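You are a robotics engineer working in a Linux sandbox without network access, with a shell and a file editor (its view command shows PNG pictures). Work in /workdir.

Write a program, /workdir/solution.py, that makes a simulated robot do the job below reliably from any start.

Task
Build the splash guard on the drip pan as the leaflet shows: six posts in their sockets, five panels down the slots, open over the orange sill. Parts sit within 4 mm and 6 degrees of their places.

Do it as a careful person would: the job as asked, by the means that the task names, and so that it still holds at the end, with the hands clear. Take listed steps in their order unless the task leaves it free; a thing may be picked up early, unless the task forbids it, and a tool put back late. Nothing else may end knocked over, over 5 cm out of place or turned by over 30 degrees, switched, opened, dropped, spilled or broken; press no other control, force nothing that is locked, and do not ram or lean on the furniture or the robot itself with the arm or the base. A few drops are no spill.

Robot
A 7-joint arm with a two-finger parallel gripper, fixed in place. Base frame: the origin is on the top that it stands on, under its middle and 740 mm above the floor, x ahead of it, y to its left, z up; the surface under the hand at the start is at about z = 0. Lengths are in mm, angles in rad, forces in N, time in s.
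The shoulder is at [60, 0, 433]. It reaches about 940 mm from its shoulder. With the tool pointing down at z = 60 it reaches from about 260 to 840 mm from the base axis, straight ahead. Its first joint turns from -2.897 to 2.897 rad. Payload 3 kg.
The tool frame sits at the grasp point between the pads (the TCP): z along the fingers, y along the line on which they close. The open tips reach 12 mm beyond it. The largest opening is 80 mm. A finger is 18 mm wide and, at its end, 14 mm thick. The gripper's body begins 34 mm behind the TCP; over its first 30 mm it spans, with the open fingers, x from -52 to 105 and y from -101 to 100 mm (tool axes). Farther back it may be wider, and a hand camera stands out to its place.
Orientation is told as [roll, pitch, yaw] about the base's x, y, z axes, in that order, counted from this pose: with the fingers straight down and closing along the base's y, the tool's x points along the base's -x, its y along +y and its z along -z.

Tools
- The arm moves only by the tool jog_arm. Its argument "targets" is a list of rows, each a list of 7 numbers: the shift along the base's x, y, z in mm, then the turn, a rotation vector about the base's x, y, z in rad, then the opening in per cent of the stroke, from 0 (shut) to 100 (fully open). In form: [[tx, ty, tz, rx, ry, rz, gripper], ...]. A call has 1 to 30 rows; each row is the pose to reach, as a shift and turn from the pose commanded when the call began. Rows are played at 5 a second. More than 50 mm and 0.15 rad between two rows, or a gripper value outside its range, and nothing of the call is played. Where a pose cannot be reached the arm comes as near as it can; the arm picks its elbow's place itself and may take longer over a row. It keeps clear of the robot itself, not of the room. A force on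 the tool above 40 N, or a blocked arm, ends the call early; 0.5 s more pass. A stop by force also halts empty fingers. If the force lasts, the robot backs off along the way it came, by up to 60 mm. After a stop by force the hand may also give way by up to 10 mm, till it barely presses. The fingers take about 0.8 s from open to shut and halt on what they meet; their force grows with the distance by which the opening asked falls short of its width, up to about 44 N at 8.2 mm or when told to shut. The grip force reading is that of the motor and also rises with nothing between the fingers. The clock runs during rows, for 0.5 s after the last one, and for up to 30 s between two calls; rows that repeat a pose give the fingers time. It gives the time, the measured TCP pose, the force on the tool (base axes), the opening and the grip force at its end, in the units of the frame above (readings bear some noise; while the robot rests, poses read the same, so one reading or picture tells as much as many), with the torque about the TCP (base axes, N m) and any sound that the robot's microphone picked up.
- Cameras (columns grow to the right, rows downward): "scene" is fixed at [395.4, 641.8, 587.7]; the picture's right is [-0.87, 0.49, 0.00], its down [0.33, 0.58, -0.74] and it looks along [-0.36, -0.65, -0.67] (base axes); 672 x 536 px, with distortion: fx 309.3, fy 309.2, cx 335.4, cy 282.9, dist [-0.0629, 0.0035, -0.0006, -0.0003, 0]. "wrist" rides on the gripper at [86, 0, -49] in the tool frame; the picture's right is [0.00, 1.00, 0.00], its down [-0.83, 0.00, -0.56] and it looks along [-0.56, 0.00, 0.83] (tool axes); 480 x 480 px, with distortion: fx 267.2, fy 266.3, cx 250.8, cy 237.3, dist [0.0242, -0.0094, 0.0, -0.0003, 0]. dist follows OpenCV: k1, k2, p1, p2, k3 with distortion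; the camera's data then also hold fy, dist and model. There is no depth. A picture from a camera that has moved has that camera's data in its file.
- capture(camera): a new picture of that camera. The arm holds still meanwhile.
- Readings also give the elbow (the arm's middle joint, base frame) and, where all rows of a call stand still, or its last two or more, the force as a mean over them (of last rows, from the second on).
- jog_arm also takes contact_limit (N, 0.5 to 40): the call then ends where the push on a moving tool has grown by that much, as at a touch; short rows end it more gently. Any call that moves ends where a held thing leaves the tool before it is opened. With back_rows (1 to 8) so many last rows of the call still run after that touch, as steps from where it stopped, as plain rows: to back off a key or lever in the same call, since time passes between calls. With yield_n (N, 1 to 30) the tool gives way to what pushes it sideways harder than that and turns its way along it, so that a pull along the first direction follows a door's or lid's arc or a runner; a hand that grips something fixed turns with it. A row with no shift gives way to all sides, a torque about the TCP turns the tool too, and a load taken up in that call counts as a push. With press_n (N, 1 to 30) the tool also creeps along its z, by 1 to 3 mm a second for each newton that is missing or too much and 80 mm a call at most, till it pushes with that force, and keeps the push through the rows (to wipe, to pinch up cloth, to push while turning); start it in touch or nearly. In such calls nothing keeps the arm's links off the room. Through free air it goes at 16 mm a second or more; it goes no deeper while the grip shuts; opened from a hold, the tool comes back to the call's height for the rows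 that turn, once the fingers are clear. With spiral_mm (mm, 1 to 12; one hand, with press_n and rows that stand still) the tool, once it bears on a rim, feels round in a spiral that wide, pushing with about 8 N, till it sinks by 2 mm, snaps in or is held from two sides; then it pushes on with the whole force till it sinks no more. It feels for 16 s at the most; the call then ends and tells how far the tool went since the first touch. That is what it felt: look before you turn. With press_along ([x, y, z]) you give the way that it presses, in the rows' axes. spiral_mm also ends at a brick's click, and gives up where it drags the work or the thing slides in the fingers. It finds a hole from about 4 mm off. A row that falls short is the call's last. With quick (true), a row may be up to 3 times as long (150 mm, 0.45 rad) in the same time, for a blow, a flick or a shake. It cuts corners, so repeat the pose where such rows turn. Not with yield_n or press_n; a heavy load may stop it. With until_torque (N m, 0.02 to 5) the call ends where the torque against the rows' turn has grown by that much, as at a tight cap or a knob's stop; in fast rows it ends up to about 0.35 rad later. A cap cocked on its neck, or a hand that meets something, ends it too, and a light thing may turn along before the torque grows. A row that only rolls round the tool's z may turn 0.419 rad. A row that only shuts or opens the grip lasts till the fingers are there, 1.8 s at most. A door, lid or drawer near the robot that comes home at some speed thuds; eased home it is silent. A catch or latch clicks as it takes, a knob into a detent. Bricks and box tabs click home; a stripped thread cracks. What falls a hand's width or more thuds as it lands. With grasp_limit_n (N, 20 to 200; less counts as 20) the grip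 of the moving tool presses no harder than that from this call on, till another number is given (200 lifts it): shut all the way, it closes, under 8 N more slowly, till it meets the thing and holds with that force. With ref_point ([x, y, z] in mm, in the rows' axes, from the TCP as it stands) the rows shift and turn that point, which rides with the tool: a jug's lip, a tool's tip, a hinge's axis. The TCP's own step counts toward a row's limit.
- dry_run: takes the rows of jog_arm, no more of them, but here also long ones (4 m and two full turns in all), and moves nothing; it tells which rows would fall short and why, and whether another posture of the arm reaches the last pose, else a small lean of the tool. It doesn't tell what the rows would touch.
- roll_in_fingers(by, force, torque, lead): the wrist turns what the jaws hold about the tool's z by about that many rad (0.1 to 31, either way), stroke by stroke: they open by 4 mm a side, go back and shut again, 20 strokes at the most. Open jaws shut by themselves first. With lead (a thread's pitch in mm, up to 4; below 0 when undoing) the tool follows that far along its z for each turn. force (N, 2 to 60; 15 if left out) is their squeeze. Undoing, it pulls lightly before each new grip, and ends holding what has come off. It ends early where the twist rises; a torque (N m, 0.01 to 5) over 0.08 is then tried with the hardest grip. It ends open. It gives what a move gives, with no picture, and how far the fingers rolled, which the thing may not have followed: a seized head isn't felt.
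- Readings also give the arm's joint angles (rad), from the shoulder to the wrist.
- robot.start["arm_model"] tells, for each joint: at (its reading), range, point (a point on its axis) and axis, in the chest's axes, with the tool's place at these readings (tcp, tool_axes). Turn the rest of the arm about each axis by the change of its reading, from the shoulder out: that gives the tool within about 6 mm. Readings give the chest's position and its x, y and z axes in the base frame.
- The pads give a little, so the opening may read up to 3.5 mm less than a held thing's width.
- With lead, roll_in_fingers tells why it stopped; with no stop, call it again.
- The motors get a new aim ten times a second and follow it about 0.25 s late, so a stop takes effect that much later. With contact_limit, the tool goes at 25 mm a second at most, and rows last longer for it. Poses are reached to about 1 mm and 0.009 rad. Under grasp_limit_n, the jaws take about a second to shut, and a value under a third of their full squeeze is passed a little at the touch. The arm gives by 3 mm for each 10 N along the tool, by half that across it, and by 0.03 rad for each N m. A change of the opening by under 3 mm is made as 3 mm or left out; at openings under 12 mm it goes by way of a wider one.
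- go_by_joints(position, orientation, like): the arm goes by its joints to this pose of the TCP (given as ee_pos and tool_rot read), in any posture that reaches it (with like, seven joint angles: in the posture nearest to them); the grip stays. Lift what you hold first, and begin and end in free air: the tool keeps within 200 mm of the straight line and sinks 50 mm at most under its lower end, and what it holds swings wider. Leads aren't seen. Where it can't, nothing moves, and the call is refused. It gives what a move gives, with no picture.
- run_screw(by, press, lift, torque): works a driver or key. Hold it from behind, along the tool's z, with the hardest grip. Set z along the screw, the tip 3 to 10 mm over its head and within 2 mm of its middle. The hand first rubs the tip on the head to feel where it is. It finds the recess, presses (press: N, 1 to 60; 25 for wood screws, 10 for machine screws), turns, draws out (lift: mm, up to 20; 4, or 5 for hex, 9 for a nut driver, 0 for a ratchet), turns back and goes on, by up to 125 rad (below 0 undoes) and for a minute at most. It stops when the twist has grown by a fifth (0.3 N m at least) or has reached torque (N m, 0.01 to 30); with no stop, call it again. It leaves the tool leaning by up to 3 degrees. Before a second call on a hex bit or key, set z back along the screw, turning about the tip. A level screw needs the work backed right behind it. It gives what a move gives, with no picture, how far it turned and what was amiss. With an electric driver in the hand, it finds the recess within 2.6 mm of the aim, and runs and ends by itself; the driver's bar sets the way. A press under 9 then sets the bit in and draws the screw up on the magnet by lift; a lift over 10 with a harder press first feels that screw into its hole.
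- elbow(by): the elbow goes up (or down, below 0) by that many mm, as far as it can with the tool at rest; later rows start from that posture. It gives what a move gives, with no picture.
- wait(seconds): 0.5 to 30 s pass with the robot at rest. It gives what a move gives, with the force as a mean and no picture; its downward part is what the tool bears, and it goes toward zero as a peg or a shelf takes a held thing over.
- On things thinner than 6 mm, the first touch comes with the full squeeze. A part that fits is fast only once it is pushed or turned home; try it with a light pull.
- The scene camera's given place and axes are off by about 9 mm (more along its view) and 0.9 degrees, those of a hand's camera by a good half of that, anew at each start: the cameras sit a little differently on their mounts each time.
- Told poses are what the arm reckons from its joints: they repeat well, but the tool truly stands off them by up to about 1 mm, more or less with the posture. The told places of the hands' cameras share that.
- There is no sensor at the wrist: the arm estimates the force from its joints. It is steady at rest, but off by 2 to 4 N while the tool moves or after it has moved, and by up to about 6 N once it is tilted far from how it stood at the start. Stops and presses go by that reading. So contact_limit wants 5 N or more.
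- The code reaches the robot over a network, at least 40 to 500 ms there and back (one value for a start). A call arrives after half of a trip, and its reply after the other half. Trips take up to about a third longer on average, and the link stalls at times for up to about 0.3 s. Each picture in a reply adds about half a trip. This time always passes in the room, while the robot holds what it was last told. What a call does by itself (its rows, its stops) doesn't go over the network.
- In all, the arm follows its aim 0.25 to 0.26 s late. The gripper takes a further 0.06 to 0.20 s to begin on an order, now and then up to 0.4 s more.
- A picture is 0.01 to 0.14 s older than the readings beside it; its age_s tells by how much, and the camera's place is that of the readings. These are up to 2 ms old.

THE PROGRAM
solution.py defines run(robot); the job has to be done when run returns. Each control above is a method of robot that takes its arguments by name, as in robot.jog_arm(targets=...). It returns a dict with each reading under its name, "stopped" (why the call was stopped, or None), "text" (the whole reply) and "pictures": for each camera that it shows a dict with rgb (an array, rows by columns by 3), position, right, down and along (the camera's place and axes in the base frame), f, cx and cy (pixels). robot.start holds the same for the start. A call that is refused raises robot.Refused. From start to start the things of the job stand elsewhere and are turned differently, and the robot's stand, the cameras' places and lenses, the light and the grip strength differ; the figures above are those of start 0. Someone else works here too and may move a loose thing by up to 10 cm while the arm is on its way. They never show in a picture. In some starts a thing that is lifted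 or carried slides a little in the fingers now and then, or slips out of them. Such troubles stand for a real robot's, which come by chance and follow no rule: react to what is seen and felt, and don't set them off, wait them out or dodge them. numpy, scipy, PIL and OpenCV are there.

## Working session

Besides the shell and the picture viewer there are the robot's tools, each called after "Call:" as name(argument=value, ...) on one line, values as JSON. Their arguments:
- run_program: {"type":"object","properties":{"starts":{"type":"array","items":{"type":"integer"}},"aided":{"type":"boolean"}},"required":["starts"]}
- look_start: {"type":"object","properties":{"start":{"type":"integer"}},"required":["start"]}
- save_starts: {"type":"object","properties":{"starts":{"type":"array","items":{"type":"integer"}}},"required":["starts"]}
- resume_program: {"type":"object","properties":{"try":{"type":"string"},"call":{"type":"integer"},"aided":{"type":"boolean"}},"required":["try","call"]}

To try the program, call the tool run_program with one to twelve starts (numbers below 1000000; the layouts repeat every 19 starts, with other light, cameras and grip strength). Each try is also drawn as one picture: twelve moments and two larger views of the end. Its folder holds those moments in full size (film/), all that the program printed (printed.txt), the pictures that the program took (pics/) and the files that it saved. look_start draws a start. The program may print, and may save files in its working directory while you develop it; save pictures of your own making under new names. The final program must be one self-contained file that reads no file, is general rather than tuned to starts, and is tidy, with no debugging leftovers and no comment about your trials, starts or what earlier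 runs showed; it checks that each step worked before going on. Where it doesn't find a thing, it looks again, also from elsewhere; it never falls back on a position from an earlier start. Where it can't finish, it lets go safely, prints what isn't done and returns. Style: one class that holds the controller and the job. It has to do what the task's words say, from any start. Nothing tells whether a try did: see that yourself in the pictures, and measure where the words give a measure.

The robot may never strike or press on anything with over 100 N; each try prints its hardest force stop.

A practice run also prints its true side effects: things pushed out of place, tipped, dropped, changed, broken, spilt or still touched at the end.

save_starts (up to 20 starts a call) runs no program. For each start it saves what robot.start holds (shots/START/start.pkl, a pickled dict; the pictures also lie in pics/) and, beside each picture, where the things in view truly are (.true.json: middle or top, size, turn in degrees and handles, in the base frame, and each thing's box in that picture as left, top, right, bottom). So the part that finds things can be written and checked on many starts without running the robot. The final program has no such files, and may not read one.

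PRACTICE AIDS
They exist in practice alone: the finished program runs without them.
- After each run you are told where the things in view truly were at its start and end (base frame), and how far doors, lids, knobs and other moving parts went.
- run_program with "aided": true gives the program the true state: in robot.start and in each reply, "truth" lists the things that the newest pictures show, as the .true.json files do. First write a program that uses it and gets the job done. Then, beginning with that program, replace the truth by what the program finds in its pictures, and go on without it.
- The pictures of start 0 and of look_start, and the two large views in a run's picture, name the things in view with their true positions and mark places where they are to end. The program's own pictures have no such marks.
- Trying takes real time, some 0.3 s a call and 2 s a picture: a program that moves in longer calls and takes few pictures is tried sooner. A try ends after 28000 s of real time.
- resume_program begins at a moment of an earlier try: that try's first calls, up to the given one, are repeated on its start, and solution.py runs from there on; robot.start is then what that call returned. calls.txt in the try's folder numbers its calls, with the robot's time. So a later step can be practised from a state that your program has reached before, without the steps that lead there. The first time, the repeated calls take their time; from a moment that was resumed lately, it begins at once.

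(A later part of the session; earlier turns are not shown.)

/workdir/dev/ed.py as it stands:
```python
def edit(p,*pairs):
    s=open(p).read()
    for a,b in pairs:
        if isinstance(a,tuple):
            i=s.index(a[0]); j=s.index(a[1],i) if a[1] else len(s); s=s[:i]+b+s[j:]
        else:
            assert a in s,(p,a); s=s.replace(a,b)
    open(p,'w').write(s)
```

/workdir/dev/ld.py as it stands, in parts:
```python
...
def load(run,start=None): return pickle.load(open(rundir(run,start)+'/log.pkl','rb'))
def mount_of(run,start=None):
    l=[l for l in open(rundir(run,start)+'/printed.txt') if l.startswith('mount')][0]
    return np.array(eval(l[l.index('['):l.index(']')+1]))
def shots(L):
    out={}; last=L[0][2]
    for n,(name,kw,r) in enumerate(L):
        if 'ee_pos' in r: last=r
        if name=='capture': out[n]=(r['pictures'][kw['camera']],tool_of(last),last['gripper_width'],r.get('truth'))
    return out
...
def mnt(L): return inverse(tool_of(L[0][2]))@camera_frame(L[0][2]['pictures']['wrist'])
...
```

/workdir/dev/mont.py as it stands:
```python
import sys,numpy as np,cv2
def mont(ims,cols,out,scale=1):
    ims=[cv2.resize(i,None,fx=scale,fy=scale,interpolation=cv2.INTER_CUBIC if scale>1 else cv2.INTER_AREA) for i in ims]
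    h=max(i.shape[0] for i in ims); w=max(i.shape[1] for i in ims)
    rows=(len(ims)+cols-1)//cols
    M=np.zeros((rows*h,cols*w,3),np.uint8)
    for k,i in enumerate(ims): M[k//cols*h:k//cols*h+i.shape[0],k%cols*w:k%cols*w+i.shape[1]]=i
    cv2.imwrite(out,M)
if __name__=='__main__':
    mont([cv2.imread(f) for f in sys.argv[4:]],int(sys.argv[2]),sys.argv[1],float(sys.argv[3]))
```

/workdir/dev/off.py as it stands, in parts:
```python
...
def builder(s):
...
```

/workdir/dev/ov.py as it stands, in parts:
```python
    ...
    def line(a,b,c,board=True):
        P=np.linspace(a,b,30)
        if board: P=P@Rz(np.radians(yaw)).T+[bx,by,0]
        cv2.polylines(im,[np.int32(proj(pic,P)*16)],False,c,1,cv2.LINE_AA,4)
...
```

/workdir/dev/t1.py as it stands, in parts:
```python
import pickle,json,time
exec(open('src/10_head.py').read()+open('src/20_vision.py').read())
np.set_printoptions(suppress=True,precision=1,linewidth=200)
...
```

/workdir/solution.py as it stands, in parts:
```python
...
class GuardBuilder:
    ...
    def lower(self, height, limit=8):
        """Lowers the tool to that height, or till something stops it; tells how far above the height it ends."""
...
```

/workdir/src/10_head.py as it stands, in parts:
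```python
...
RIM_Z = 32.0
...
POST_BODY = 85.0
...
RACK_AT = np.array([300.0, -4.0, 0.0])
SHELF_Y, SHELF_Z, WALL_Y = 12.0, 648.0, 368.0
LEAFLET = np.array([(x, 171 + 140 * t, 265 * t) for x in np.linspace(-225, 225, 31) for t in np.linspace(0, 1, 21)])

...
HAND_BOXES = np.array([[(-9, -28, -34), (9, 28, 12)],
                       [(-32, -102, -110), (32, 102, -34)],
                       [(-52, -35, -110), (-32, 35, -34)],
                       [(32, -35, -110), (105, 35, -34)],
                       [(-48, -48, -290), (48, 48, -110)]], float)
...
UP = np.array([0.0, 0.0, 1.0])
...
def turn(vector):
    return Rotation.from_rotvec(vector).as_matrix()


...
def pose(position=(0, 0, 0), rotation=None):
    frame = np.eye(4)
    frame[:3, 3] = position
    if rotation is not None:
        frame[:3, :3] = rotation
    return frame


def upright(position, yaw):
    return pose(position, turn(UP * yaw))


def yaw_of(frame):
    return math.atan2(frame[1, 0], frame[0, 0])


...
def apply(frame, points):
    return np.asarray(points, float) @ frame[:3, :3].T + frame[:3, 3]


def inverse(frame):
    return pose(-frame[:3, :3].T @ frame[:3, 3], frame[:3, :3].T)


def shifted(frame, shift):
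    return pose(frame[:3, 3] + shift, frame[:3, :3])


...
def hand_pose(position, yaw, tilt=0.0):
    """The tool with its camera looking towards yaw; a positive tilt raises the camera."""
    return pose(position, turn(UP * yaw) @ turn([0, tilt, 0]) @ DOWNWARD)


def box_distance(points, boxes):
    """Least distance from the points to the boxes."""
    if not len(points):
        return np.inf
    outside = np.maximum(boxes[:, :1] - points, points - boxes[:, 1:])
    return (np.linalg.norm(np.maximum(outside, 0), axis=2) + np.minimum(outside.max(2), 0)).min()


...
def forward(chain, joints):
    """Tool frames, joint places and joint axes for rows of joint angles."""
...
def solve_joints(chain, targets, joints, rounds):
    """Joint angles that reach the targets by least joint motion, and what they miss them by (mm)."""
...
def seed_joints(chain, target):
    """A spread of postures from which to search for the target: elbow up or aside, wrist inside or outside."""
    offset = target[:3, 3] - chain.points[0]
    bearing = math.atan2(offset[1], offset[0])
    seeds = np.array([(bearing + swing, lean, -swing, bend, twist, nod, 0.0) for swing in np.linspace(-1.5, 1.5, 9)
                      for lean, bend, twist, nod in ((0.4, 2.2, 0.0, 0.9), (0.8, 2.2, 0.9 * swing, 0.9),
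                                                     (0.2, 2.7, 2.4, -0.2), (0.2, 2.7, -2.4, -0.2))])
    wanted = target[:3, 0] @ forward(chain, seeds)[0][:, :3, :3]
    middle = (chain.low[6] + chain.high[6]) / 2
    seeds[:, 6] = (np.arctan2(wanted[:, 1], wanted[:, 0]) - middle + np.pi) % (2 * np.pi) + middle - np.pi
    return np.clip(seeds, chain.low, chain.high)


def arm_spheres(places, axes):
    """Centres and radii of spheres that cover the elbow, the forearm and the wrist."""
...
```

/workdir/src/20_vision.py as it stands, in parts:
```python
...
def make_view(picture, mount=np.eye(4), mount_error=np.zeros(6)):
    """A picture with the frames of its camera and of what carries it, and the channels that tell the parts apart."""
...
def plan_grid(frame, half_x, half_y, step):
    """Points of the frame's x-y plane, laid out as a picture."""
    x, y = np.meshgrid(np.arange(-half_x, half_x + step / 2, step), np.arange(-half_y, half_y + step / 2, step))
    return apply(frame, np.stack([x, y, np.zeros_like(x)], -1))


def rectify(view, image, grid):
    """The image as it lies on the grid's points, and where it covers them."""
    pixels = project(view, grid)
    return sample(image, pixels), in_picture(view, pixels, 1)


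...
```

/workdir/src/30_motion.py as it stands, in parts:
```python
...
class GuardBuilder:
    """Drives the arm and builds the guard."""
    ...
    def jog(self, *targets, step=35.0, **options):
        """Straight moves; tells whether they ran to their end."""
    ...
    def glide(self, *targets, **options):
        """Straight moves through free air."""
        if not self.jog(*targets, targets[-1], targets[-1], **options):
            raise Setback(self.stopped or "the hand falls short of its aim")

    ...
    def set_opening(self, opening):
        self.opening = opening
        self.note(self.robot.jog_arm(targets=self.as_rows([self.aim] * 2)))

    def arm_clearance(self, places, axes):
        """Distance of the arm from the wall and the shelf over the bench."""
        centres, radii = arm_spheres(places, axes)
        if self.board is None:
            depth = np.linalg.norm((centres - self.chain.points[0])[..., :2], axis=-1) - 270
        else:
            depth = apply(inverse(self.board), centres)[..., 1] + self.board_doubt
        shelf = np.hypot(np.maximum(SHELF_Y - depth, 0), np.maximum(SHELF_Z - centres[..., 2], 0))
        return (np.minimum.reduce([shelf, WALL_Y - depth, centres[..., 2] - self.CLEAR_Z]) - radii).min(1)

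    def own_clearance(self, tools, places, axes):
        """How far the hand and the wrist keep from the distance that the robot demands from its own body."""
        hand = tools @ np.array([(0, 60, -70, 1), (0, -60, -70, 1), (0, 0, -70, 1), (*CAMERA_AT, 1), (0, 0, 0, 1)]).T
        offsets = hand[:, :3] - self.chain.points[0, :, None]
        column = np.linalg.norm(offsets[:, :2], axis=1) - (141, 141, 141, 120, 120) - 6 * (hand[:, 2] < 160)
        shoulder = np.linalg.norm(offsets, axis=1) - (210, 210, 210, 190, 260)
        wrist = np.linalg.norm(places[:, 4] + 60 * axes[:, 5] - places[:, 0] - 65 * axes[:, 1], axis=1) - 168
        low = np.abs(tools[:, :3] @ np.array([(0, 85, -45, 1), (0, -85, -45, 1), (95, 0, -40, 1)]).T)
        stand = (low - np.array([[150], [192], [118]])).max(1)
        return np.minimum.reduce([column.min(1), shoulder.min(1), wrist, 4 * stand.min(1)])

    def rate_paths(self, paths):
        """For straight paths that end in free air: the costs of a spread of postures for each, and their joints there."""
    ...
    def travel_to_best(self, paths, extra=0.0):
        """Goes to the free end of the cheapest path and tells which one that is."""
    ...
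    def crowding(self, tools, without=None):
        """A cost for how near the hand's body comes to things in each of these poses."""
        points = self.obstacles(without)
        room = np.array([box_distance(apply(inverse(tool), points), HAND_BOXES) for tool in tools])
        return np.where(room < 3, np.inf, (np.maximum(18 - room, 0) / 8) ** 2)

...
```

View /tmp/m.png

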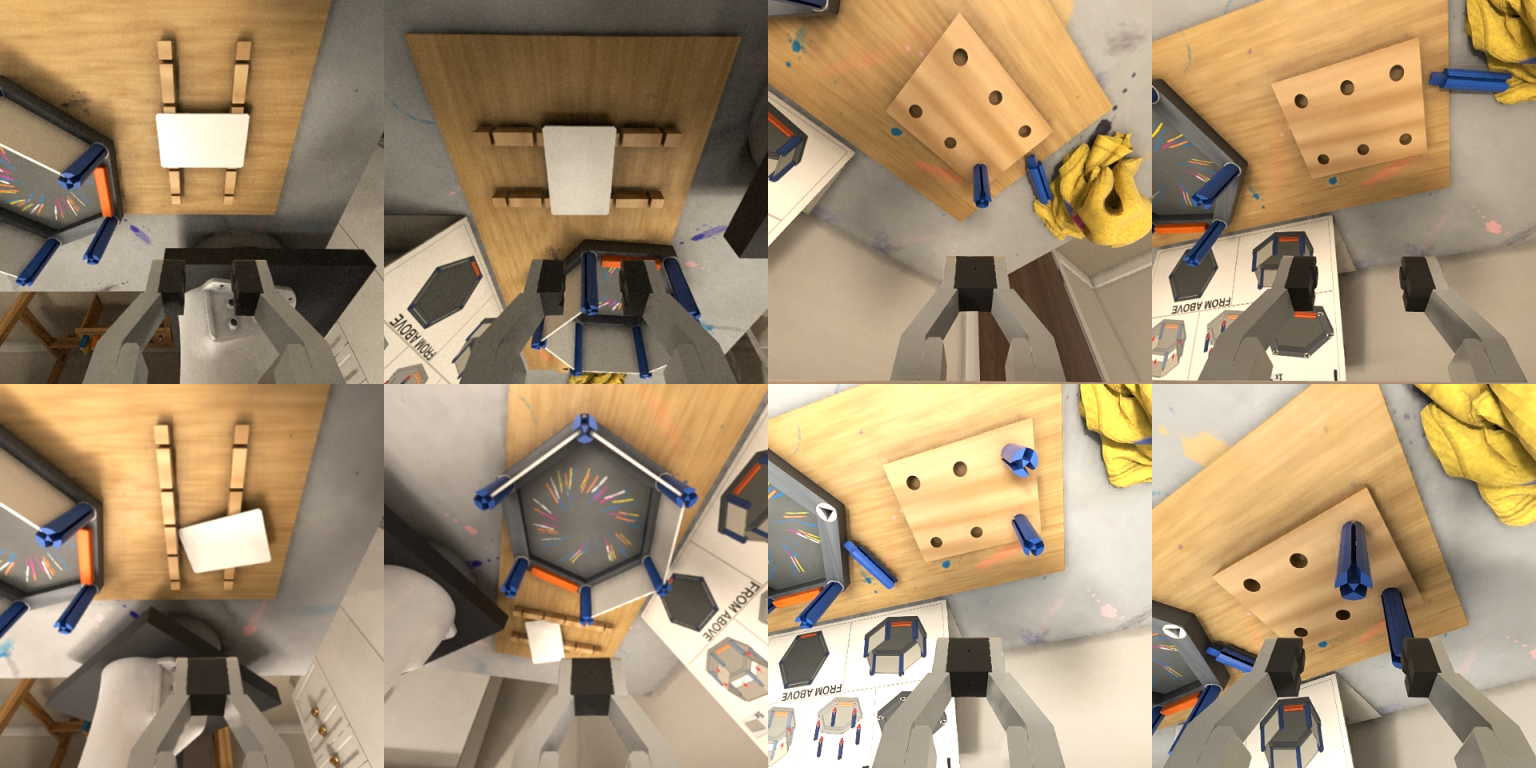

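```bash
cd /workdir
python3 - <<'EOF'
import json,glob
f=glob.glob('/workdir/shots/10/pics/*scene*.true.json')[0]
d=json.load(open(f)); d=d if isinstance(d,list) else d.get('things',d)
seen=set()
for x in d:
    if x['name'] not in seen: seen.add(x['name']); print(x)
EOF
cat > /tmp/v.py <<'EOF'
exec(open('/workdir/dev/ld.py').read())
L=load(20,29); S=shots(L); m=(mnt(L),mount_of(20,29)); print(m[1])
B=upright((383,-315,0),np.pi); ims=[]
for n in (243,249):
    v=make_view(S[n][0],*m); g=plan_grid(B@pose((300,-4,28)),90,150,0.4)
    f,_=rectify(v,v.rgb,g); f=np.clip(f[:,:,::-1]*1.3,0,255).astype(np.uint8).copy()
    for x in range(-80,81,20): cv2.line(f,(int((x+90)/.4),0),(int((x+90)/.4),12),(0,0,255),1)
    for y in range(-144,145,48): cv2.line(f,(0,int((y+150)/.4)),(20,int((y+150)/.4)),(0,0,255),1)
    ims.append(f)
n=min(k for k in S if k>140); v=make_view(S[n][0],*m)
L=load(20,31); S=shots(L); m=(mnt(L),mount_of(20,31)); v=make_view(S[136][0],*m)
g=plan_grid(upright((529,83,0),np.radians(-135))@pose((-305,-5,26))@upright((0,0,0),np.pi/2),90,150,0.4); f,_=rectify(v,v.rgb,g); ims.append(np.clip(f[:,:,::-1]*1.1,0,255).astype(np.uint8))
cv2.imwrite('/tmp/m.png',np.hstack(ims))
EOF
python3 /tmp/v.py
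```

```text
{'name': 'hexagonal drip pan', 'centre': [355.0, -239.0, 27.0], 'size': [302.0, 264.0, 38.0], 'yaw': -95.0, 'tilt': 0, 'foot_top_z': [8.0, 46.0], 'box': [219, 225, 319, 297]}
{'name': 'slotted corner post', 'centre': [753.0, -265.0, 60.0], 'size': [24.0, 24.0, 102.0], 'yaw': 180.0, 'tilt': 0, 'foot_top_z': [9.0, 111.0], 'box': [125, 230, 142, 257]}
{'name': 'guard panel', 'centre': [83.0, -215.0, 48.0], 'size': [125.0, 3.0, 80.0], 'yaw': 180.0, 'tilt': 0, 'foot_top_z': [8.0, 88.0], 'box': [345, 240, 373, 263]}
{'name': 'splash guard kit board', 'centre': [383.0, -315.0, 14.0], 'size': [880.0, 320.0, 28.0], 'yaw': 180.0, 'tilt': 0, 'foot_top_z': [0.0, 28.0], 'box': [101, 217, 349, 287]}
[-4.67  0.49 -3.74  0.    0.   -0.01]
```

View /tmp/m.png

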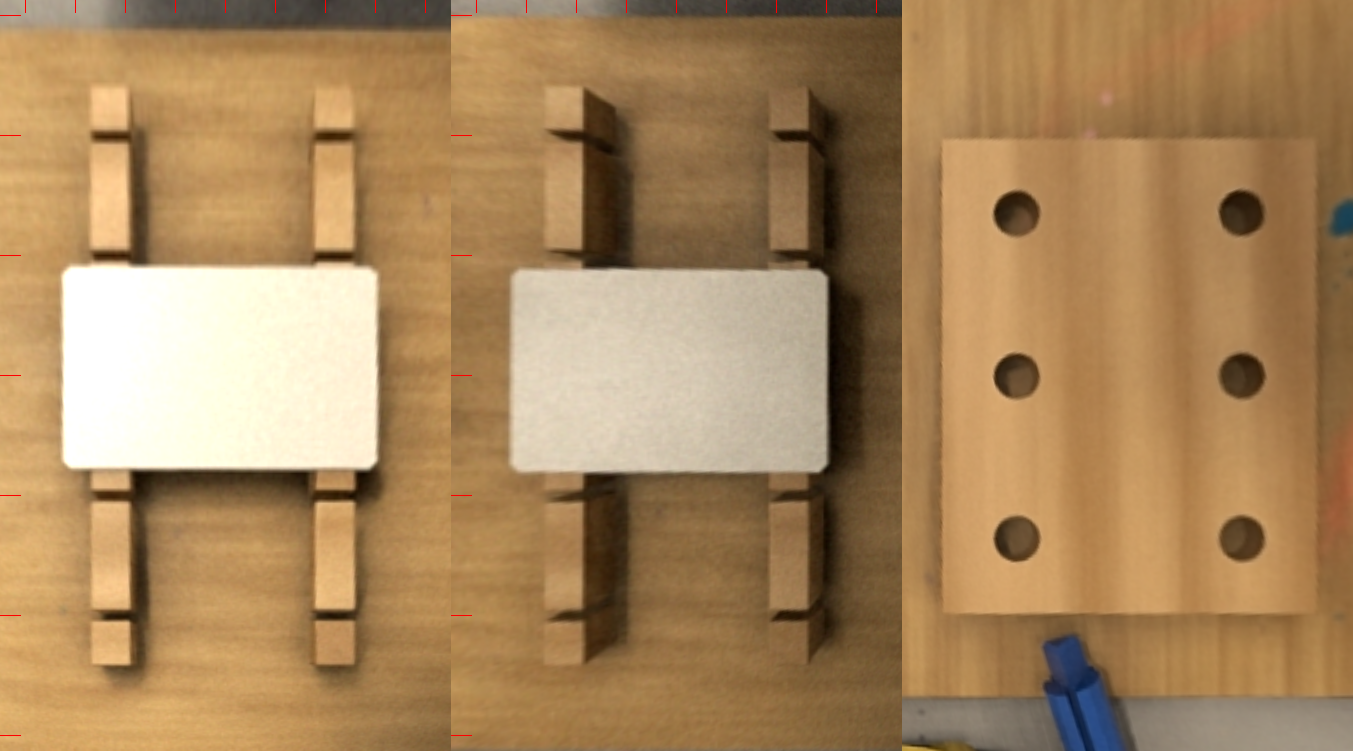

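```bash
cd /workdir && python3 - <<'EOF'
exec(open('dev/ed.py').read())
edit('src/10_head.py',
('SHELF_Y, SHELF_Z, WALL_Y = 12.0, 648.0, 368.0\n','''WORKPLACE = np.array([[(-2000, 12, 648), (2000, 2000, 2000)],      # the shelf
                      [(-2000, 368, -200), (2000, 2000, 2000)],    # the wall
                      [(-2000, -2000, -200), (2000, 2000, 45)],    # the bench with what lies on it
                      [(-382, -62, 0), (-228, 52, 111)],           # the full holder
                      [(237, -120, 0), (363, 112, 88)],            # the full rack
                      [(-225, 171, 0), (225, 330, 90)],            # the leaflet, in three steps
                      [(-225, 217, 0), (225, 330, 177)],
                      [(-225, 264, 0), (225, 330, 265)]], float)
GUARD_BOX = np.array([(-150, -150, -RIM_Z), (150, 150, POST_BODY)])
'''),
(('def box_distance','\n\n# ----'),'''def box_distance(points, boxes):
    """Distance from each point to the nearest of the boxes; negative inside."""
    outside = np.maximum(boxes[:, 0] - points[..., None, :], points[..., None, :] - boxes[:, 1])
    return (np.linalg.norm(np.maximum(outside, 0), axis=-1) + np.minimum(outside.max(-1), 0)).min(-1)
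'''))
edit('src/30_motion.py',
(('    def arm_clearance','    def own_clearance'),'''    def arm_clearance(self, places, axes):
        """Distance of the arm from the workplace; till the board is found, the wall may stand in any direction."""
        centres, radii = arm_spheres(places, axes)
        if self.board is None:
            reach = np.linalg.norm((centres - self.chain.points[0])[..., :2], axis=-1)
            local = np.stack([0 * reach, reach - 270, centres[..., 2]], -1)
            return (np.minimum(box_distance(local, WORKPLACE[:2]), centres[..., 2] - self.CLEAR_Z) - radii).min(1)
        local = apply(inverse(self.board), centres) + (0, self.board_doubt, 0)
        guard = apply(inverse(self.board), self.pan[:3, 3]) + GUARD_BOX
        return (box_distance(local, np.vstack([WORKPLACE, [guard]])) - radii).min(1)

'''),
('box_distance(apply(inverse(tool), points), HAND_BOXES) for','box_distance(apply(inverse(tool), points), HAND_BOXES).min() for'))
EOF
cat > dev/xbase.py <<'EOF'

np.set_printoptions(suppress=True, precision=2, linewidth=200)
def restore(robot,board,pan,mount,posts,panels):
    st=robot.start
    if 'ee_pos' not in st:
        st=dict(robot.wait(seconds=0.5)); st['pictures']=robot.start['pictures']; st['arm_model']=robot.start.get('arm_model'); robot.start=st
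    b=GuardBuilder(robot)
    b.board=upright((*board[:2],0),np.radians(board[2])); b.board_doubt=0; b.pan=upright((*pan[:2],32),np.radians(pan[2]+300))
    b.posts.placed=set(posts); b.panels.placed=set(panels); b.mount_error=np.array(mount,float); b.calibrated=True
    return b
def say(b,tag,name='panel',pic=False):
    r=b.robot.capture(camera='wrist'); T=[x for x in r.get('truth',[]) if name in x['name']]
    x=min(T,key=lambda x:np.linalg.norm(np.array(x['centre'])-b.tool[:3,3])) if T else {}
    print(tag,b.tool[:3,3].round(1),'w',b.width,'F',b.force,(b.stopped or '')[:40],'|',x.get('centre'),x.get('yaw'),x.get('tilt'),x.get('foot_top_z'))
def about(frame,point,vector):
    R=turn(vector); return pose(point+R@(frame[:3,3]-point),R@frame[:3,:3])
EOF
grep mount runs/020_start29/printed.txt
cat > /tmp/x.py <<'EOF'
def run(robot):
    b=restore(robot,(383,-315,180),(356,-239,-95),MOUNT,range(6),(0,1,3,4))
    c=np.array([84,-309,29.5]); G=np.radians(14)
    paths=[]
    for yaw in (0,np.pi):
      for al in (45,-45):
        g=hand_pose(c+UP*0,yaw,np.radians(al)); paths.append([g,shifted(g,UP*60),shifted(g,UP*190)])
    costs,_=b.rate_paths(paths); print(costs.min(1),b.crowding([p[0] for p in paths]))
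    k=b.travel_to_best(paths,b.crowding([p[0] for p in paths])); g=paths[k][0]; print(k,b.joints)
    b.opening=80; b.glide(paths[k][1]); say(b,'above')
    y=g[:3,1]; edge=c-40*y; ax=np.cross(y,UP)
    rolled=about(g,edge,ax*G)
    print(apply(rolled,[(0,-40,10),(0,40,10)]))
    b.glide(shifted(rolled,-6*y+UP*35)); b.jog(shifted(rolled,-6*y),step=5,contact_limit=8); say(b,'down')
    b.jog(shifted(rolled,6*y),step=3,contact_limit=8); say(b,'pushed')
    b.jog(*[shifted(about(g,edge,ax*G*(1-s)),(6+3*s)*y) for s in np.linspace(0,1,12)[1:]],step=3,contact_limit=10); say(b,'level')
    b.set_opening(0); say(b,'shut')
    b.jog(shifted(b.aim,UP*100)); say(b,'lifted')
    b.jog(shifted(b.aim,UP*90)); 
    s=np.sign(g[:3,2]@ax)
    b.jog(about(b.aim,b.aim[:3,3],np.cross(ax*s,-UP)*np.pi/2)); say(b,'turned')
    robot.capture(camera='scene')
EOF
M=$(grep mount runs/020_start29/printed.txt | sed 's/mount //; s/\].*/]/'); (cat src/[1234]* dev/xbase.py; echo "MOUNT=$M"; cat /tmp/x.py) > solution.py
```

```text
mount [-4.669, 0.4925, -3.7371, 0.0023, 0.0029, -0.0062] [ 355.12 -238.98   32.  ] -155.11131626768326
```

Call:
resume_program(try="020_start29", call=243, aided=true)

```text
start 29: the program ran to its end; ended at 364 s after 19 calls; force stops 1, the hardest at 40 N; side effects: none; picture: runs/022_start29/film.png
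truly, at the start (base frame, mm): hexagonal drip pan middle [355.0, -239.0, 27.0], turned -95.0 degrees; slotted corner post middle [753.0, -265.0, 60.0], turned 180.0 degrees; slotted corner post middle [688.0, -265.0, 60.0], turned -155.0 degrees; slotted corner post middle [623.0, -265.0, 60.0], turned -130.0 degrees; slotted corner post middle [753.0, -355.0, 60.0], turned -105.0 degrees; slotted corner post middle [688.0, -355.0, 60.0], turned -80.0 degrees; slotted corner post middle [623.0, -355.0, 60.0], turned -55.0 degrees; guard panel middle [83.0, -215.0, 48.0], turned 180.0 degrees; guard panel middle [83.0, -263.0, 48.0], turned 180.0 degrees; guard panel middle [83.0, -311.0, 48.0], turned 180.0 degrees; guard panel middle [83.0, -359.0, 48.0], turned 180.0 degrees; guard panel middle [83.0, -407.0, 48.0], turned 180.0 degrees; splash guard kit board middle [383.0, -315.0, 14.0], turned 180.0 degrees; splash guard leaflet middle [383.0, -583.0, 133.0], turned 180.0 degrees
truly, at the end (base frame, mm): hexagonal drip pan middle [356.0, -239.0, 27.0], turned -95.0 degrees; slotted corner post middle [246.0, -161.0, 66.0], turned 25.0 degrees; slotted corner post middle [233.0, -295.0, 66.0], turned 85.0 degrees; slotted corner post middle [343.0, -374.0, 66.0], turned 144.0 degrees; slotted corner post middle [368.0, -105.0, 66.0], turned -154.0 degrees; slotted corner post middle [479.0, -182.0, 66.0], turned -95.0 degrees; slotted corner post middle [466.0, -317.0, 66.0], turned -36.0 degrees; guard panel middle [424.0, -144.0, 72.0], turned -35.0 degrees; guard panel middle [84.0, -267.0, 30.0], turned 179.0 degrees; guard panel middle [472.0, -251.0, 72.0], turned -96.0 degrees; guard panel middle [288.0, -334.0, 72.0], turned 145.0 degrees; guard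 panel middle [405.0, -345.0, 72.0], turned -155.0 degrees; splash guard kit board middle [383.0, -315.0, 14.0], turned 180.0 degrees; splash guard leaflet middle [383.0, -583.0, 133.0], turned 180.0 degrees
[ inf 6.54 8.04  inf] [inf  0.  0. inf]
1 [-0.45 -0.69 -1.63  2.92  0.04  0.55 -2.01]
above [  84.2 -308.9   89.4] w 80.0 F [-0.2 -0.6 -0.4]  | [84.0, -309.0, 30.0] -180.0 90 [28.0, 31.0]
[[  91.07 -347.29   22.64]
 [  91.07 -269.67   41.99]]
down [  84.3 -316.5   42.9] w 80.0 F [0.  0.1 0.5] stopped in row 7: the force on the tool  | [84.0, -309.0, 30.0] -180.0 90 [28.0, 31.0]
pushed [  83.8 -311.    42.3] w 80.0 F [-0.2 -0.1  0.2] stopped in row 4: the force on the tool  | [84.0, -307.0, 30.0] -180.0 90 [28.0, 31.0]
level [  83.8 -310.6   41.4] w 80.0 F [0.7 0.1 0.4] stopped in row 3: the force on the tool  | [84.0, -306.0, 30.0] -180.0 90 [28.0, 31.0]
shut [  83.2 -311.6   44.4] w 0.0 F [ 0.4 -2.5 13. ]  | [84.0, -267.0, 30.0] 179.0 90 [28.0, 31.0]
lifted [  83.5 -311.1  141.2] w 0.0 F [-0.4 -0.5  0. ]  | [84.0, -267.0, 30.0] 179.0 90 [28.0, 31.0]
turned [  84.4 -310.9  231.6] w 0.0 F [ 0.4 -0.2 -2.4]  | [84.0, -267.0, 30.0] 179.0 90 [28.0, 31.0]
```

```bash
cd /workdir
cat > /tmp/f.py <<'EOF'
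exec(open('/workdir/dev/off.py').read())
from multiprocessing import Pool
old=seed_joints
def seed_joints(chain,target):
    r=np.random.default_rng(0); s=old(chain,target)
    e=np.vstack([s,s]); e[:,4]=r.uniform(-2.6,2.6,len(e)); e[:,5]=r.uniform(0,1.8,len(e)); e[:,6]=r.uniform(-2.5,2.5,len(e)); return np.vstack([s,e])
WORKPLACE[3,1,2]=26; WORKPLACE[4,1,2]=28
def f(s):
    b,posts,panels=builder(s); out=f'{s:2d}:'; b.posts.placed=set(range(6))
    for number in range(5):
        seat=b.seat(b.panels,number); n=seat[:3,1]*np.sign(seat[:3,1]@(b.pan[:3,3]-seat[:3,3])); paths=[]
        for way in (1,-1):
            y=way*UP; t=pose(seat[:3,3]+UP*(20),np.c_[np.cross(y,n),y,n]); paths.append([shifted(t,-20*n),t,shifted(t,UP*40),shifted(t,UP*110)])
        c,q=b.rate_paths(paths); k=np.unravel_index(c.argmin(),c.shape); l=apply(inverse(b.board),seat[:3,3]-210*n)
        out+=f'  {c.min():4.1f}@{l[0]:4.0f},{l[1]:4.0f} q5={q[k][4]:4.1f}' if np.isfinite(c.min()) else f'   -- @{l[0]:4.0f},{l[1]:4.0f}        '
    return out
with Pool(2) as p: print('\n'.join(p.map(f,range(19))))
EOF
python3 /tmp/f.py
cat > /tmp/x.py <<'EOF'
def pinch(b,c,yaw,depth,G):
    g=hand_pose(c+UP*(10.3-depth),yaw); y=g[:3,1]; edge=c-40*y; ax=np.cross(y,UP)
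    rolled=about(g,edge,ax*G)
    b.opening=80; b.glide(shifted(rolled,-6*y+UP*25)); b.jog(shifted(rolled,-6*y),step=5,contact_limit=8); say(b,'down')
    b.jog(shifted(rolled,6*y),step=3,contact_limit=8); say(b,'pushed')
    b.jog(*[shifted(about(g,edge,ax*G*(1-s)),(6+3*s)*y) for s in np.linspace(0,1,12)[1:]],step=3,contact_limit=10); say(b,'level')
    b.set_opening(0); say(b,'shut')
    b.jog(shifted(b.aim,UP*60)); say(b,'lifted')
    return c+9*y
def run(robot):
    b=restore(robot,(383,-315,180),(356,-239,-95),MOUNT,range(6),(0,1,3,4))
    c=np.array([84,-309,29.5])
    paths=[[g,shifted(g,UP*60),shifted(g,UP*190)] for g in (hand_pose(c,yaw) for yaw in (0,np.pi))]
    k=b.travel_to_best(paths,b.crowding([p[0] for p in paths])); yaw=k*np.pi
    c=pinch(b,c,yaw,11,np.radians(12))
    if b.width<60: return
    b.glide(shifted(b.aim,(-60,-60,0)))
    b.glide(shifted(b.aim,(-70,-60,0)))
    say(b,'aside')
    b.lower(16); say(b,'low'); b.set_opening(80); say(b,'open')
    b.jog(shifted(b.aim,UP*40),step=10); say(b,'up')
    robot.capture(camera='scene')
EOF
M=$(grep mount runs/020_start29/printed.txt | sed 's/mount //; s/\].*/]/'); (cat src/[1234]* dev/xbase.py; echo "MOUNT=$M"; cat /tmp/x.py) > solution.py
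```

```text
 0:   -- @-217, 138           6.1@-285,-182 q5=-0.5   3.9@ -42,-401 q5=-1.1   -- @ 269,-300           4.6@ 337,  20 q5= 0.8
 1:   -- @-212, 149           4.7@-324,-158 q5=-0.3   3.7@-114,-408 q5=-0.7   -- @ 208,-351           4.0@ 320, -44 q5= 0.9
 2:   -- @ 244, 215           -- @ -73, 294           4.4@-300,  59 q5=-0.4   3.9@-210,-255 q5=-0.9   -- @ 107,-334        
 3:   -- @ 237, 174           -- @ -68, 291           -- @-322,  85           5.2@-271,-238 q5=-0.8   4.3@  34,-355 q5=-1.6
 4:   -- @-233,  97           5.2@-273,-228 q5=-0.5   3.9@ -12,-424 q5=-1.0   -- @ 289,-297           4.7@ 329,  28 q5= 1.6
 5:   3.8@-130,-431 q5=-0.7   -- @ 195,-391           5.6@ 322, -90 q5= 1.6   -- @ 126, 171           -- @-199, 131        
 6:   -- @-258, 115           4.3@-253,-212 q5=-0.6   3.9@  33,-370 q5=-1.2   -- @ 314,-202           4.9@ 308, 125 q5= 0.3
 7:   -- @-245,  43           4.8@-257,-283 q5=-0.4   3.8@  21,-457 q5=-1.0   -- @ 309,-303           4.3@ 321,  23 q5= 0.5
 8:   -- @ 235, 128           -- @ -74, 235           -- @-320,  20           5.3@-258,-301 q5=-0.7   4.3@  51,-407 q5=-1.4
 9:   5.7@ 190,-334 q5=-1.7   4.9@ 297, -25 q5= 1.9   -- @  82, 221           -- @-239, 159           -- @-345,-150        
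10:   -- @ 216, 192           -- @-110, 220           9.9@-298, -48 q5=-0.3   3.7@-160,-344 q5=-0.8   -- @ 166,-372        
11:   8.0@ 283,-163 q5= 2.2   5.7@ 283, 163 q5= 0.3   -- @   0, 327           -- @-283, 163           6.3@-283,-163 q5=-0.6
12:   -- @-205, 207           7.4@-273,-112 q5=-0.5   4.0@ -30,-331 q5=-1.0   -- @ 281,-230           4.8@ 349,  90 q5= 0.6
13:   -- @-328,  56           5.9@-288,-269 q5=-0.6   3.9@  13,-397 q5=-1.2   -- @ 274,-200           -- @ 234, 125        
14:   -- @ 216, 159           -- @-107, 210           5.4@-313, -44 q5=-0.2   4.0@-196,-349 q5=-0.8   6.6@ 127,-400 q5=-1.3
15:   5.1@-247,-331 q5=-0.8   4.3@  73,-399 q5=-1.5  10.3@ 291,-156 q5= 2.0   -- @ 190, 155           -- @-129, 223        
16:   4.3@-178,-392 q5=-0.9   4.4@ 148,-409 q5=-1.6   7.7@ 326,-135 q5= 1.4   -- @ 178, 156           -- @-148, 173        
17:   -- @ 229, 102           -- @ -74, 224           -- @-332,  23           5.9@-287,-301 q5=-0.6   3.9@  17,-423 q5=-1.2
18:   4.1@ -90,-350 q5=-1.2   7.4@ 217,-238 q5=-2.2   4.8@ 274,  84 q5= 0.8   -- @  24, 294           -- @-283, 182        
```

Call:
resume_program(try="020_start29", call=243, aided=true)

```text
start 29: the program crashed; ended at 344 s after 0 calls; force stops 0; side effects: none; picture: runs/023_start29/film.png
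truly, at the start (base frame, mm): hexagonal drip pan middle [355.0, -239.0, 27.0], turned -95.0 degrees; slotted corner post middle [753.0, -265.0, 60.0], turned 180.0 degrees; slotted corner post middle [688.0, -265.0, 60.0], turned -155.0 degrees; slotted corner post middle [623.0, -265.0, 60.0], turned -130.0 degrees; slotted corner post middle [753.0, -355.0, 60.0], turned -105.0 degrees; slotted corner post middle [688.0, -355.0, 60.0], turned -80.0 degrees; slotted corner post middle [623.0, -355.0, 60.0], turned -55.0 degrees; guard panel middle [83.0, -215.0, 48.0], turned 180.0 degrees; guard panel middle [83.0, -263.0, 48.0], turned 180.0 degrees; guard panel middle [83.0, -311.0, 48.0], turned 180.0 degrees; guard panel middle [83.0, -359.0, 48.0], turned 180.0 degrees; guard panel middle [83.0, -407.0, 48.0], turned 180.0 degrees; splash guard kit board middle [383.0, -315.0, 14.0], turned 180.0 degrees; splash guard leaflet middle [383.0, -583.0, 133.0], turned 180.0 degrees
truly, at the end (base frame, mm): hexagonal drip pan middle [356.0, -239.0, 27.0], turned -95.0 degrees; slotted corner post middle [246.0, -161.0, 66.0], turned 25.0 degrees; slotted corner post middle [233.0, -295.0, 66.0], turned 85.0 degrees; slotted corner post middle [343.0, -374.0, 66.0], turned 144.0 degrees; slotted corner post middle [368.0, -105.0, 66.0], turned -154.0 degrees; slotted corner post middle [479.0, -182.0, 66.0], turned -95.0 degrees; slotted corner post middle [466.0, -317.0, 66.0], turned -36.0 degrees; guard panel middle [424.0, -144.0, 72.0], turned -35.0 degrees; guard panel middle [84.0, -309.0, 30.0], turned -180.0 degrees; guard panel middle [472.0, -251.0, 72.0], turned -96.0 degrees; guard panel middle [288.0, -334.0, 72.0], turned 145.0 degrees;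 guard panel middle [405.0, -345.0, 72.0], turned -155.0 degrees; splash guard leaflet middle [383.0, -583.0, 133.0], turned 180.0 degrees; splash guard kit board middle [383.0, -315.0, 14.0], turned -180.0 degrees
Traceback (most recent call last):
  File "solution.py", line 1301, in run
    k=b.travel_to_best(paths,b.crowding([p[0] for p in paths])); yaw=k*np.pi
  File "solution.py", line 925, in travel_to_best
    raise OutOfReach("no posture of the arm gets there")
<run_path>.OutOfReach: no posture of the arm gets there
```

```bash
cd /workdir && cat > /tmp/f.py <<'EOF'
exec(open('/workdir/dev/off.py').read())
b,posts,panels=builder(10); c=np.array([84,-309,29.5])
for yaw in (0,np.pi):
    g=hand_pose(c,yaw); s=seed_joints(b.chain,g); q,miss=solve_joints(b.chain,np.repeat(g[None],len(s),0),s,30); t,p,a=forward(b.chain,q)
    ok=miss<1.5; print(np.c_[q,b.arm_clearance(p,a),b.own_clearance(t,p,a)][ok][:8]); print(arm_spheres(p,a)[0][ok][0])
print(b.chain.low,b.chain.high)
EOF
python3 /tmp/f.py
```

```text
[[ -1.3    0.71  -0.29   2.74  -0.59  -0.34  -0.96 -12.4  103.05]
 [ -2.75   0.99   0.76   2.59  -1.95   0.67  -0.23  35.01 102.45]
 [ -1.45   0.74   0.05   2.31   2.79  -0.1    2.08 -32.61 103.05]
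 [ -1.68   0.71  -0.03   2.41  -2.24  -0.03   0.54 -34.32 103.05]
 [ -1.32   0.71  -0.27   2.74  -0.54  -0.34  -1.   -12.95 103.05]
 [ -2.53   0.86   0.62   2.57  -1.93   0.48  -0.13  27.16 103.05]
 [ -1.45   0.74   0.05   2.31   2.79  -0.1    2.08 -32.61 103.05]
 [ -1.6    0.72  -0.07   2.37  -2.43  -0.07   0.77 -33.64 103.05]]
[[ 166.71 -260.16  610.07]
 [  48.94 -265.56  632.45]
 [ 114.64 -198.81  672.79]
 [ 107.1  -342.08  598.4 ]
 [  95.6  -325.66  541.85]
 [  82.19 -306.49  475.87]
 [  68.77 -287.32  409.9 ]
 [  53.44 -265.42  334.5 ]
 [  33.5  -236.93  236.42]
 [  83.93 -309.05  259.5 ]]
[[ -1.34   0.7   -0.24   2.75  -0.48  -0.33   2.08 -13.56 103.05]
 [ -2.75   0.99   0.76   2.59  -1.95   0.67  -3.37  34.99 102.04]
 [ -1.34   0.72   0.05   2.39   2.32  -0.05  -0.48 -34.07 103.05]
 [ -1.68   0.71  -0.03   2.41  -2.24  -0.03  -2.6  -34.33 103.05]
 [ -1.34   0.7   -0.24   2.75  -0.48  -0.33   2.08 -13.56 103.05]
 [ -1.33   0.71   0.04   2.4    2.28  -0.04  -0.43 -34.22 103.05]
 [ -1.6    0.72  -0.07   2.37  -2.43  -0.07  -2.37 -33.65 103.05]
 [ -1.36   0.7   -0.21   2.76  -0.43  -0.33   2.03 -13.96 103.05]]
[[ 161.07 -259.47  614.36]
 [  42.57 -265.27  632.39]
 [ 106.5  -198.21  675.  ]
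 [ 102.05 -341.31  599.56]
 [  92.59 -324.23  542.83]
 [  81.54 -304.3   476.64]
 [  70.49 -284.37  410.45]
 [  57.87 -261.59  334.81]
 [  41.45 -231.96  236.42]
 [  84.07 -308.95  259.5 ]]
[-2.86 -1.73 -2.86  0.1  -2.86 -0.58 -3.65] [2.86 1.73 2.86 3.04 2.86 3.12 2.08]
```

```bash
cd /workdir && cat > /tmp/f.py <<'EOF'
exec(open('/workdir/dev/off.py').read())
for s in (10,0,1,2,6,14,9,16):
  b,posts,panels=builder(s); out=f'{s:2d}'
  for yy in (60,-4,-70):
    c=apply(b.board,(300,yy,29.5)); out+=' |'
    for al in (0,15,-15,28,-28):
        paths=[[g,shifted(g,UP*40),shifted(g,UP*100),shifted(g,UP*160)] for g in (hand_pose(c,yaw_of(b.board)+yaw,np.radians(al)*(1 if yaw else -1)) for yaw in (0,np.pi))]
        out+=f' {b.rate_paths(paths)[0].min():4.0f}'
  print(out)
EOF
python3 /tmp/f.py
```

```text
10 |  inf  inf    3  inf  inf |  inf  inf    5    5    6 |  inf  inf  inf  inf  inf
 0 |  inf  inf    3    5    4 |  inf  inf    5    2    4 |  inf  inf  inf    6  inf
 1 |    6  inf  inf  inf  inf |    6  inf    6    6  inf |  inf  inf  inf  inf  inf
 2 |    6    5    6    6    3 |  inf  inf  inf  inf    5 |  inf  inf  inf  inf  inf
 6 |    8  inf    5  inf  inf |  inf  inf   10  inf  inf |  inf  inf  inf  inf  inf
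14 |    7  inf    7  inf  inf |  inf  inf  inf   10   10 |  inf  inf  inf  inf  inf
 9 |    4    5    3    4    5 |    8  inf    9    6    8 |  inf  inf  inf  inf  inf
16 |    5  inf    3    3    4 |    5  inf    4    2    4 |  inf  inf  inf    6  inf
```

```bash
cd /workdir && grep -h ^cpu runs/020*/printed.txt | tr '\n' ' '; cat > /tmp/f.py <<'EOF'
exec(open('/workdir/dev/off.py').read())
from multiprocessing import Pool
old=seed_joints
def seed_joints(chain,target):
    r=np.random.default_rng(0); s=old(chain,target)
    e=np.vstack([s]*8); e=e+r.normal(size=e.shape)*(0.5,0.4,0.5,0.3,1.0,0.4,0.6); return np.clip(np.vstack([s,e]),chain.low,chain.high)
def f(s):
  b,posts,panels=builder(s); out=f'{s:2d}'
  for yy in (60,-4,-70):
    c=apply(b.board,(300,yy,29.5)); out+=' |'
    for al in (0,15,-15,28,-28):
        paths=[[g,shifted(g,UP*40),shifted(g,UP*80),shifted(g,UP*118)] for g in (hand_pose(c,yaw_of(b.board)+yaw,np.radians(al)*(1 if yaw else -1)) for yaw in (0,np.pi))]
        out+=f' {b.rate_paths(paths)[0].min():4.0f}'
  return out
with Pool(2) as p: print('\n'.join(p.map(f,(10,0,1,2,6,14,9,16))))
EOF
python3 /tmp/f.py
```

```text
cpu 17 cpu 21 cpu 15 cpu 25 cpu 16 cpu 28 10 |    6   10    3    5    3 |    4  inf    2    3    3 |  inf  inf  inf  inf  inf
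 0 |    8    7    3    3    3 |    8    6    2    2    3 |  inf  inf  inf    4  inf
 1 |    3    6    3   11    3 |    4    3    3    4    3 |  inf  inf  inf  inf  inf
 2 |    4    3    5    3    3 |    4    4    5    7    3 |  inf  inf  inf  inf  inf
 6 |    5    4    3    4    3 |   11  inf    5    6    5 |  inf  inf  inf    8  inf
14 |    4    3    3    3    3 |    5  inf    5    7    4 |  inf  inf  inf  inf  inf
 9 |    3    5    2    3    3 |    4   11    4    3    4 |  inf    7  inf    7  inf
16 |    5    6    2    2    3 |    5    5    2    2    2 |  inf  inf  inf    4  inf
```

```bash
cd /workdir && python3 - <<'EOF'
exec(open('dev/ed.py').read())
edit('src/10_head.py',
('''    return np.clip(seeds, chain.low, chain.high)
''','''    scatter = np.random.default_rng(0).normal(0, (0.5, 0.4, 0.5, 0.3, 1.2, 0.4, 0.8), (3, *seeds.shape))
    return np.clip(np.vstack([seeds, *(seeds + scatter)]), chain.low, chain.high)
'''))
EOF
cat > /tmp/x.py <<'EOF'
def pinch(b,c,yaw,al,depth,G):
    g=hand_pose(c,yaw,al); y=g[:3,1]; edge=c-40*y; ax=np.cross(y,UP)
    g=shifted(g,UP*(c[2]-depth-apply(g,[(-9,0,10.3),(9,0,10.3)])[:,2].min()))
    rolled=about(g,edge,ax*G)
    b.opening=80; b.glide(shifted(rolled,-6*y+UP*25)); b.jog(shifted(rolled,-6*y),step=5,contact_limit=8); say(b,'down')
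    b.jog(shifted(rolled,6*y),step=3,contact_limit=8); say(b,'pushed')
    b.jog(*[shifted(about(g,edge,ax*G*(1-s)),(6+3*s)*y) for s in np.linspace(0,1,12)[1:]],step=3,contact_limit=10); say(b,'level')
    b.set_opening(0); say(b,'shut')
    b.jog(shifted(b.aim,UP*60)); say(b,'lifted')
    return c+9*y
def run(robot):
    b=restore(robot,(383,-315,180),(356,-239,-95),MOUNT,range(6),(0,1,3,4))
    c=np.array([84,-309,29.5]); O=[(yaw,np.radians(al)) for yaw in (0,np.pi) for al in (15,-15)]
    paths=[[g,shifted(g,UP*60),shifted(g,UP*120)] for g in (hand_pose(c,*o) for o in O)]
    k=b.travel_to_best(paths,b.crowding([p[0] for p in paths])); print(O[k],b.joints)
    c=pinch(b,c,*O[k],11,np.radians(12))
    if b.width<60: return
    b.glide(shifted(b.aim,(-110,-60,0)))
    say(b,'aside')
    b.lower(16); say(b,'low'); b.set_opening(80); say(b,'open')
    b.jog(shifted(b.aim,UP*40),step=10); say(b,'up')
    robot.capture(camera='scene')
EOF
M=$(grep mount runs/020_start29/printed.txt | sed 's/mount //; s/\].*/]/'); (cat src/[1234]* dev/xbase.py; echo "MOUNT=$M"; cat /tmp/x.py) > solution.py
```

```text
(no output)
```

Call:
resume_program(try="020_start29", call=243, aided=true)

```text
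start 29: the program ran to its end; ended at 372 s after 24 calls; force stops 0; side effects: guard panel1 is still touched; picture: runs/024_start29/film.png
truly, at the start (base frame, mm): hexagonal drip pan middle [355.0, -239.0, 27.0], turned -95.0 degrees; slotted corner post middle [753.0, -265.0, 60.0], turned 180.0 degrees; slotted corner post middle [688.0, -265.0, 60.0], turned -155.0 degrees; slotted corner post middle [623.0, -265.0, 60.0], turned -130.0 degrees; slotted corner post middle [753.0, -355.0, 60.0], turned -105.0 degrees; slotted corner post middle [688.0, -355.0, 60.0], turned -80.0 degrees; slotted corner post middle [623.0, -355.0, 60.0], turned -55.0 degrees; guard panel middle [83.0, -215.0, 48.0], turned 180.0 degrees; guard panel middle [83.0, -263.0, 48.0], turned 180.0 degrees; guard panel middle [83.0, -311.0, 48.0], turned 180.0 degrees; guard panel middle [83.0, -359.0, 48.0], turned 180.0 degrees; guard panel middle [83.0, -407.0, 48.0], turned 180.0 degrees; splash guard kit board middle [383.0, -315.0, 14.0], turned 180.0 degrees; splash guard leaflet middle [383.0, -583.0, 133.0], turned 180.0 degrees
truly, at the end (base frame, mm): hexagonal drip pan middle [356.0, -239.0, 27.0], turned -95.0 degrees; slotted corner post middle [246.0, -161.0, 66.0], turned 25.0 degrees; slotted corner post middle [233.0, -295.0, 66.0], turned 85.0 degrees; slotted corner post middle [343.0, -374.0, 66.0], turned 144.0 degrees; slotted corner post middle [368.0, -105.0, 66.0], turned -154.0 degrees; slotted corner post middle [479.0, -182.0, 66.0], turned -95.0 degrees; slotted corner post middle [466.0, -317.0, 66.0], turned -36.0 degrees; guard panel middle [424.0, -144.0, 72.0], turned -35.0 degrees; guard panel middle [-26.0, -360.0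, 56.0], turned -180.0 degrees; guard panel middle [472.0, -251.0, 72.0], turned -96.0 degrees; guard panel middle [288.0, -334.0, 72.0], turned 145.0 degrees; guard panel middle [405.0, -345.0, 72.0], turned -155.0 degrees
(0, np.float64(-0.2617993877991494)) [-0.07  0.52 -1.25  2.81  1.52  0.74 -2.71]
down [  84.2 -316.3   38.8] w 80.0 F [-1.2  0.6  1.1]  | [84.0, -309.0, 30.0] -180.0 90 [28.0, 31.0]
pushed [  83.9 -304.5   39.1] w 80.0 F [-1.1  0.4  0.6]  | [84.0, -303.0, 30.0] 180.0 90 [28.0, 31.0]
level [  83.9 -299.9   31.4] w 80.0 F [ 1.4 -0.7  0.9]  | [84.0, -300.0, 30.0] -180.0 90 [28.0, 31.0]
shut [  83.9 -300.    31.3] w 79.0 F [ 1.2 -0.8 -0.4]  | [84.0, -300.0, 30.0] -180.0 90 [28.0, 31.0]
lifted [  84.3 -300.3   91.3] w 79.0 F [ 0.5 -0.2 -0.4]  | [84.0, -300.0, 89.0] -180.0 90 [88.0, 91.0]
aside [ -25.5 -360.1   90.6] w 79.0 F [ 0.  -0.8 -1.3]  | [-26.0, -360.0, 89.0] -180.0 90 [87.0, 90.0]
low [ -25.9 -360.8   22.3] w 79.0 F [ 0.9 -0.3  1.9] stopped in row 2: the force on the tool  | [-26.0, -361.0, 21.0] -180.0 90 [10.0, 32.0]
open [ -25.9 -360.8   22.3] w 80.0 F [ 0.8 -0.5  0.7]  | [-26.0, -361.0, 20.0] -180.0 90 [8.0, 32.0]
up [ -25.4 -359.9   61.6] w 80.0 F [ 0.3 -0.9 -0.3]  | [-26.0, -360.0, 57.0] -180.0 90 [42.0, 72.0]
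```

```bash
cd /workdir && cat > /tmp/x.py <<'EOF'
def pinch(b,c,yaw,al,depth,G):
    g=hand_pose(c,yaw,al); y=g[:3,1]; edge=c-40*y; ax=np.cross(y,UP)
    g=shifted(g,UP*(c[2]-depth-apply(g,[(-9,0,10.3),(9,0,10.3)])[:,2].min()))
    rolled=about(g,edge,ax*G)
    b.opening=80; b.glide(shifted(rolled,-6*y+UP*25))
    if depth<3:
        b.jog(shifted(rolled,-6*y-UP*5),step=2,contact_limit=6); say(b,'touch'); dz=b.tool[2,3]+0.3-rolled[2,3]; print('dz',dz); g=shifted(g,UP*dz); edge=edge+UP*dz; rolled=about(g,edge,ax*G)
    b.jog(shifted(rolled,-6*y),step=5,contact_limit=8); say(b,'down')
    b.jog(shifted(rolled,6*y),step=3,contact_limit=10); say(b,'pushed')
    b.jog(*[shifted(about(g,edge,ax*G*(1-s)),(6+5*s)*y) for s in np.linspace(0,1,12)[1:]],step=3,contact_limit=12); say(b,'level')
    b.set_opening(0); say(b,'shut')
    b.jog(shifted(b.aim,UP*60)); say(b,'lifted')
    return c+9*y
def drop(b,z):
    b.lower(z); say(b,'low'); b.set_opening(80); y=b.aim[:3,1]; ax=np.cross(y,UP)
    b.jog(about(b.aim,b.aim[:3,3]-40*y,ax*0.22),step=5); b.jog(shifted(b.aim,-4*y),shifted(b.aim,-4*y+UP*40),step=10); say(b,'up')
def where(b):
    T=[x for x in b.robot.capture(camera='wrist')['truth'] if 'panel' in x['name'] and x['tilt']>60][0]; f=T['foot_top_z']
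    return np.r_[T['centre'][:2],(f[0]+f[1])/2],np.radians(T['yaw'])
def run(robot):
    b=restore(robot,(383,-315,180),(356,-239,-95),MOUNT,range(6),(0,1,3,4))
    c=np.array([84,-309,29.5]); O=[(yaw,np.radians(al)) for yaw in (0,np.pi) for al in (15,-15)]
    paths=[[g,shifted(g,UP*60),shifted(g,UP*120)] for g in (hand_pose(c,*o) for o in O)]
    k=b.travel_to_best(paths,b.crowding([p[0] for p in paths])); print(O[k],b.joints)
    c=pinch(b,c,*O[k],11,np.radians(12))
    if b.width<60: return
    b.glide(shifted(b.aim,(-220,-30,0)))
    drop(b,14)
    for al in (0,-15,0):
        c,yaw=where(b); yaw=(yaw+np.pi/2)%np.pi-np.pi/2; print(c,yaw,al)
        pinch(b,c,yaw,np.radians(al),1,np.radians(7))
        if b.width>60: drop(b,3)
    robot.capture(camera='scene')
EOF
M=$(grep mount runs/020_start29/printed.txt | sed 's/mount //; s/\].*/]/'); (cat src/[1234]* dev/xbase.py; echo "MOUNT=$M"; cat /tmp/x.py) > solution.py
```

```text
(no output)
```

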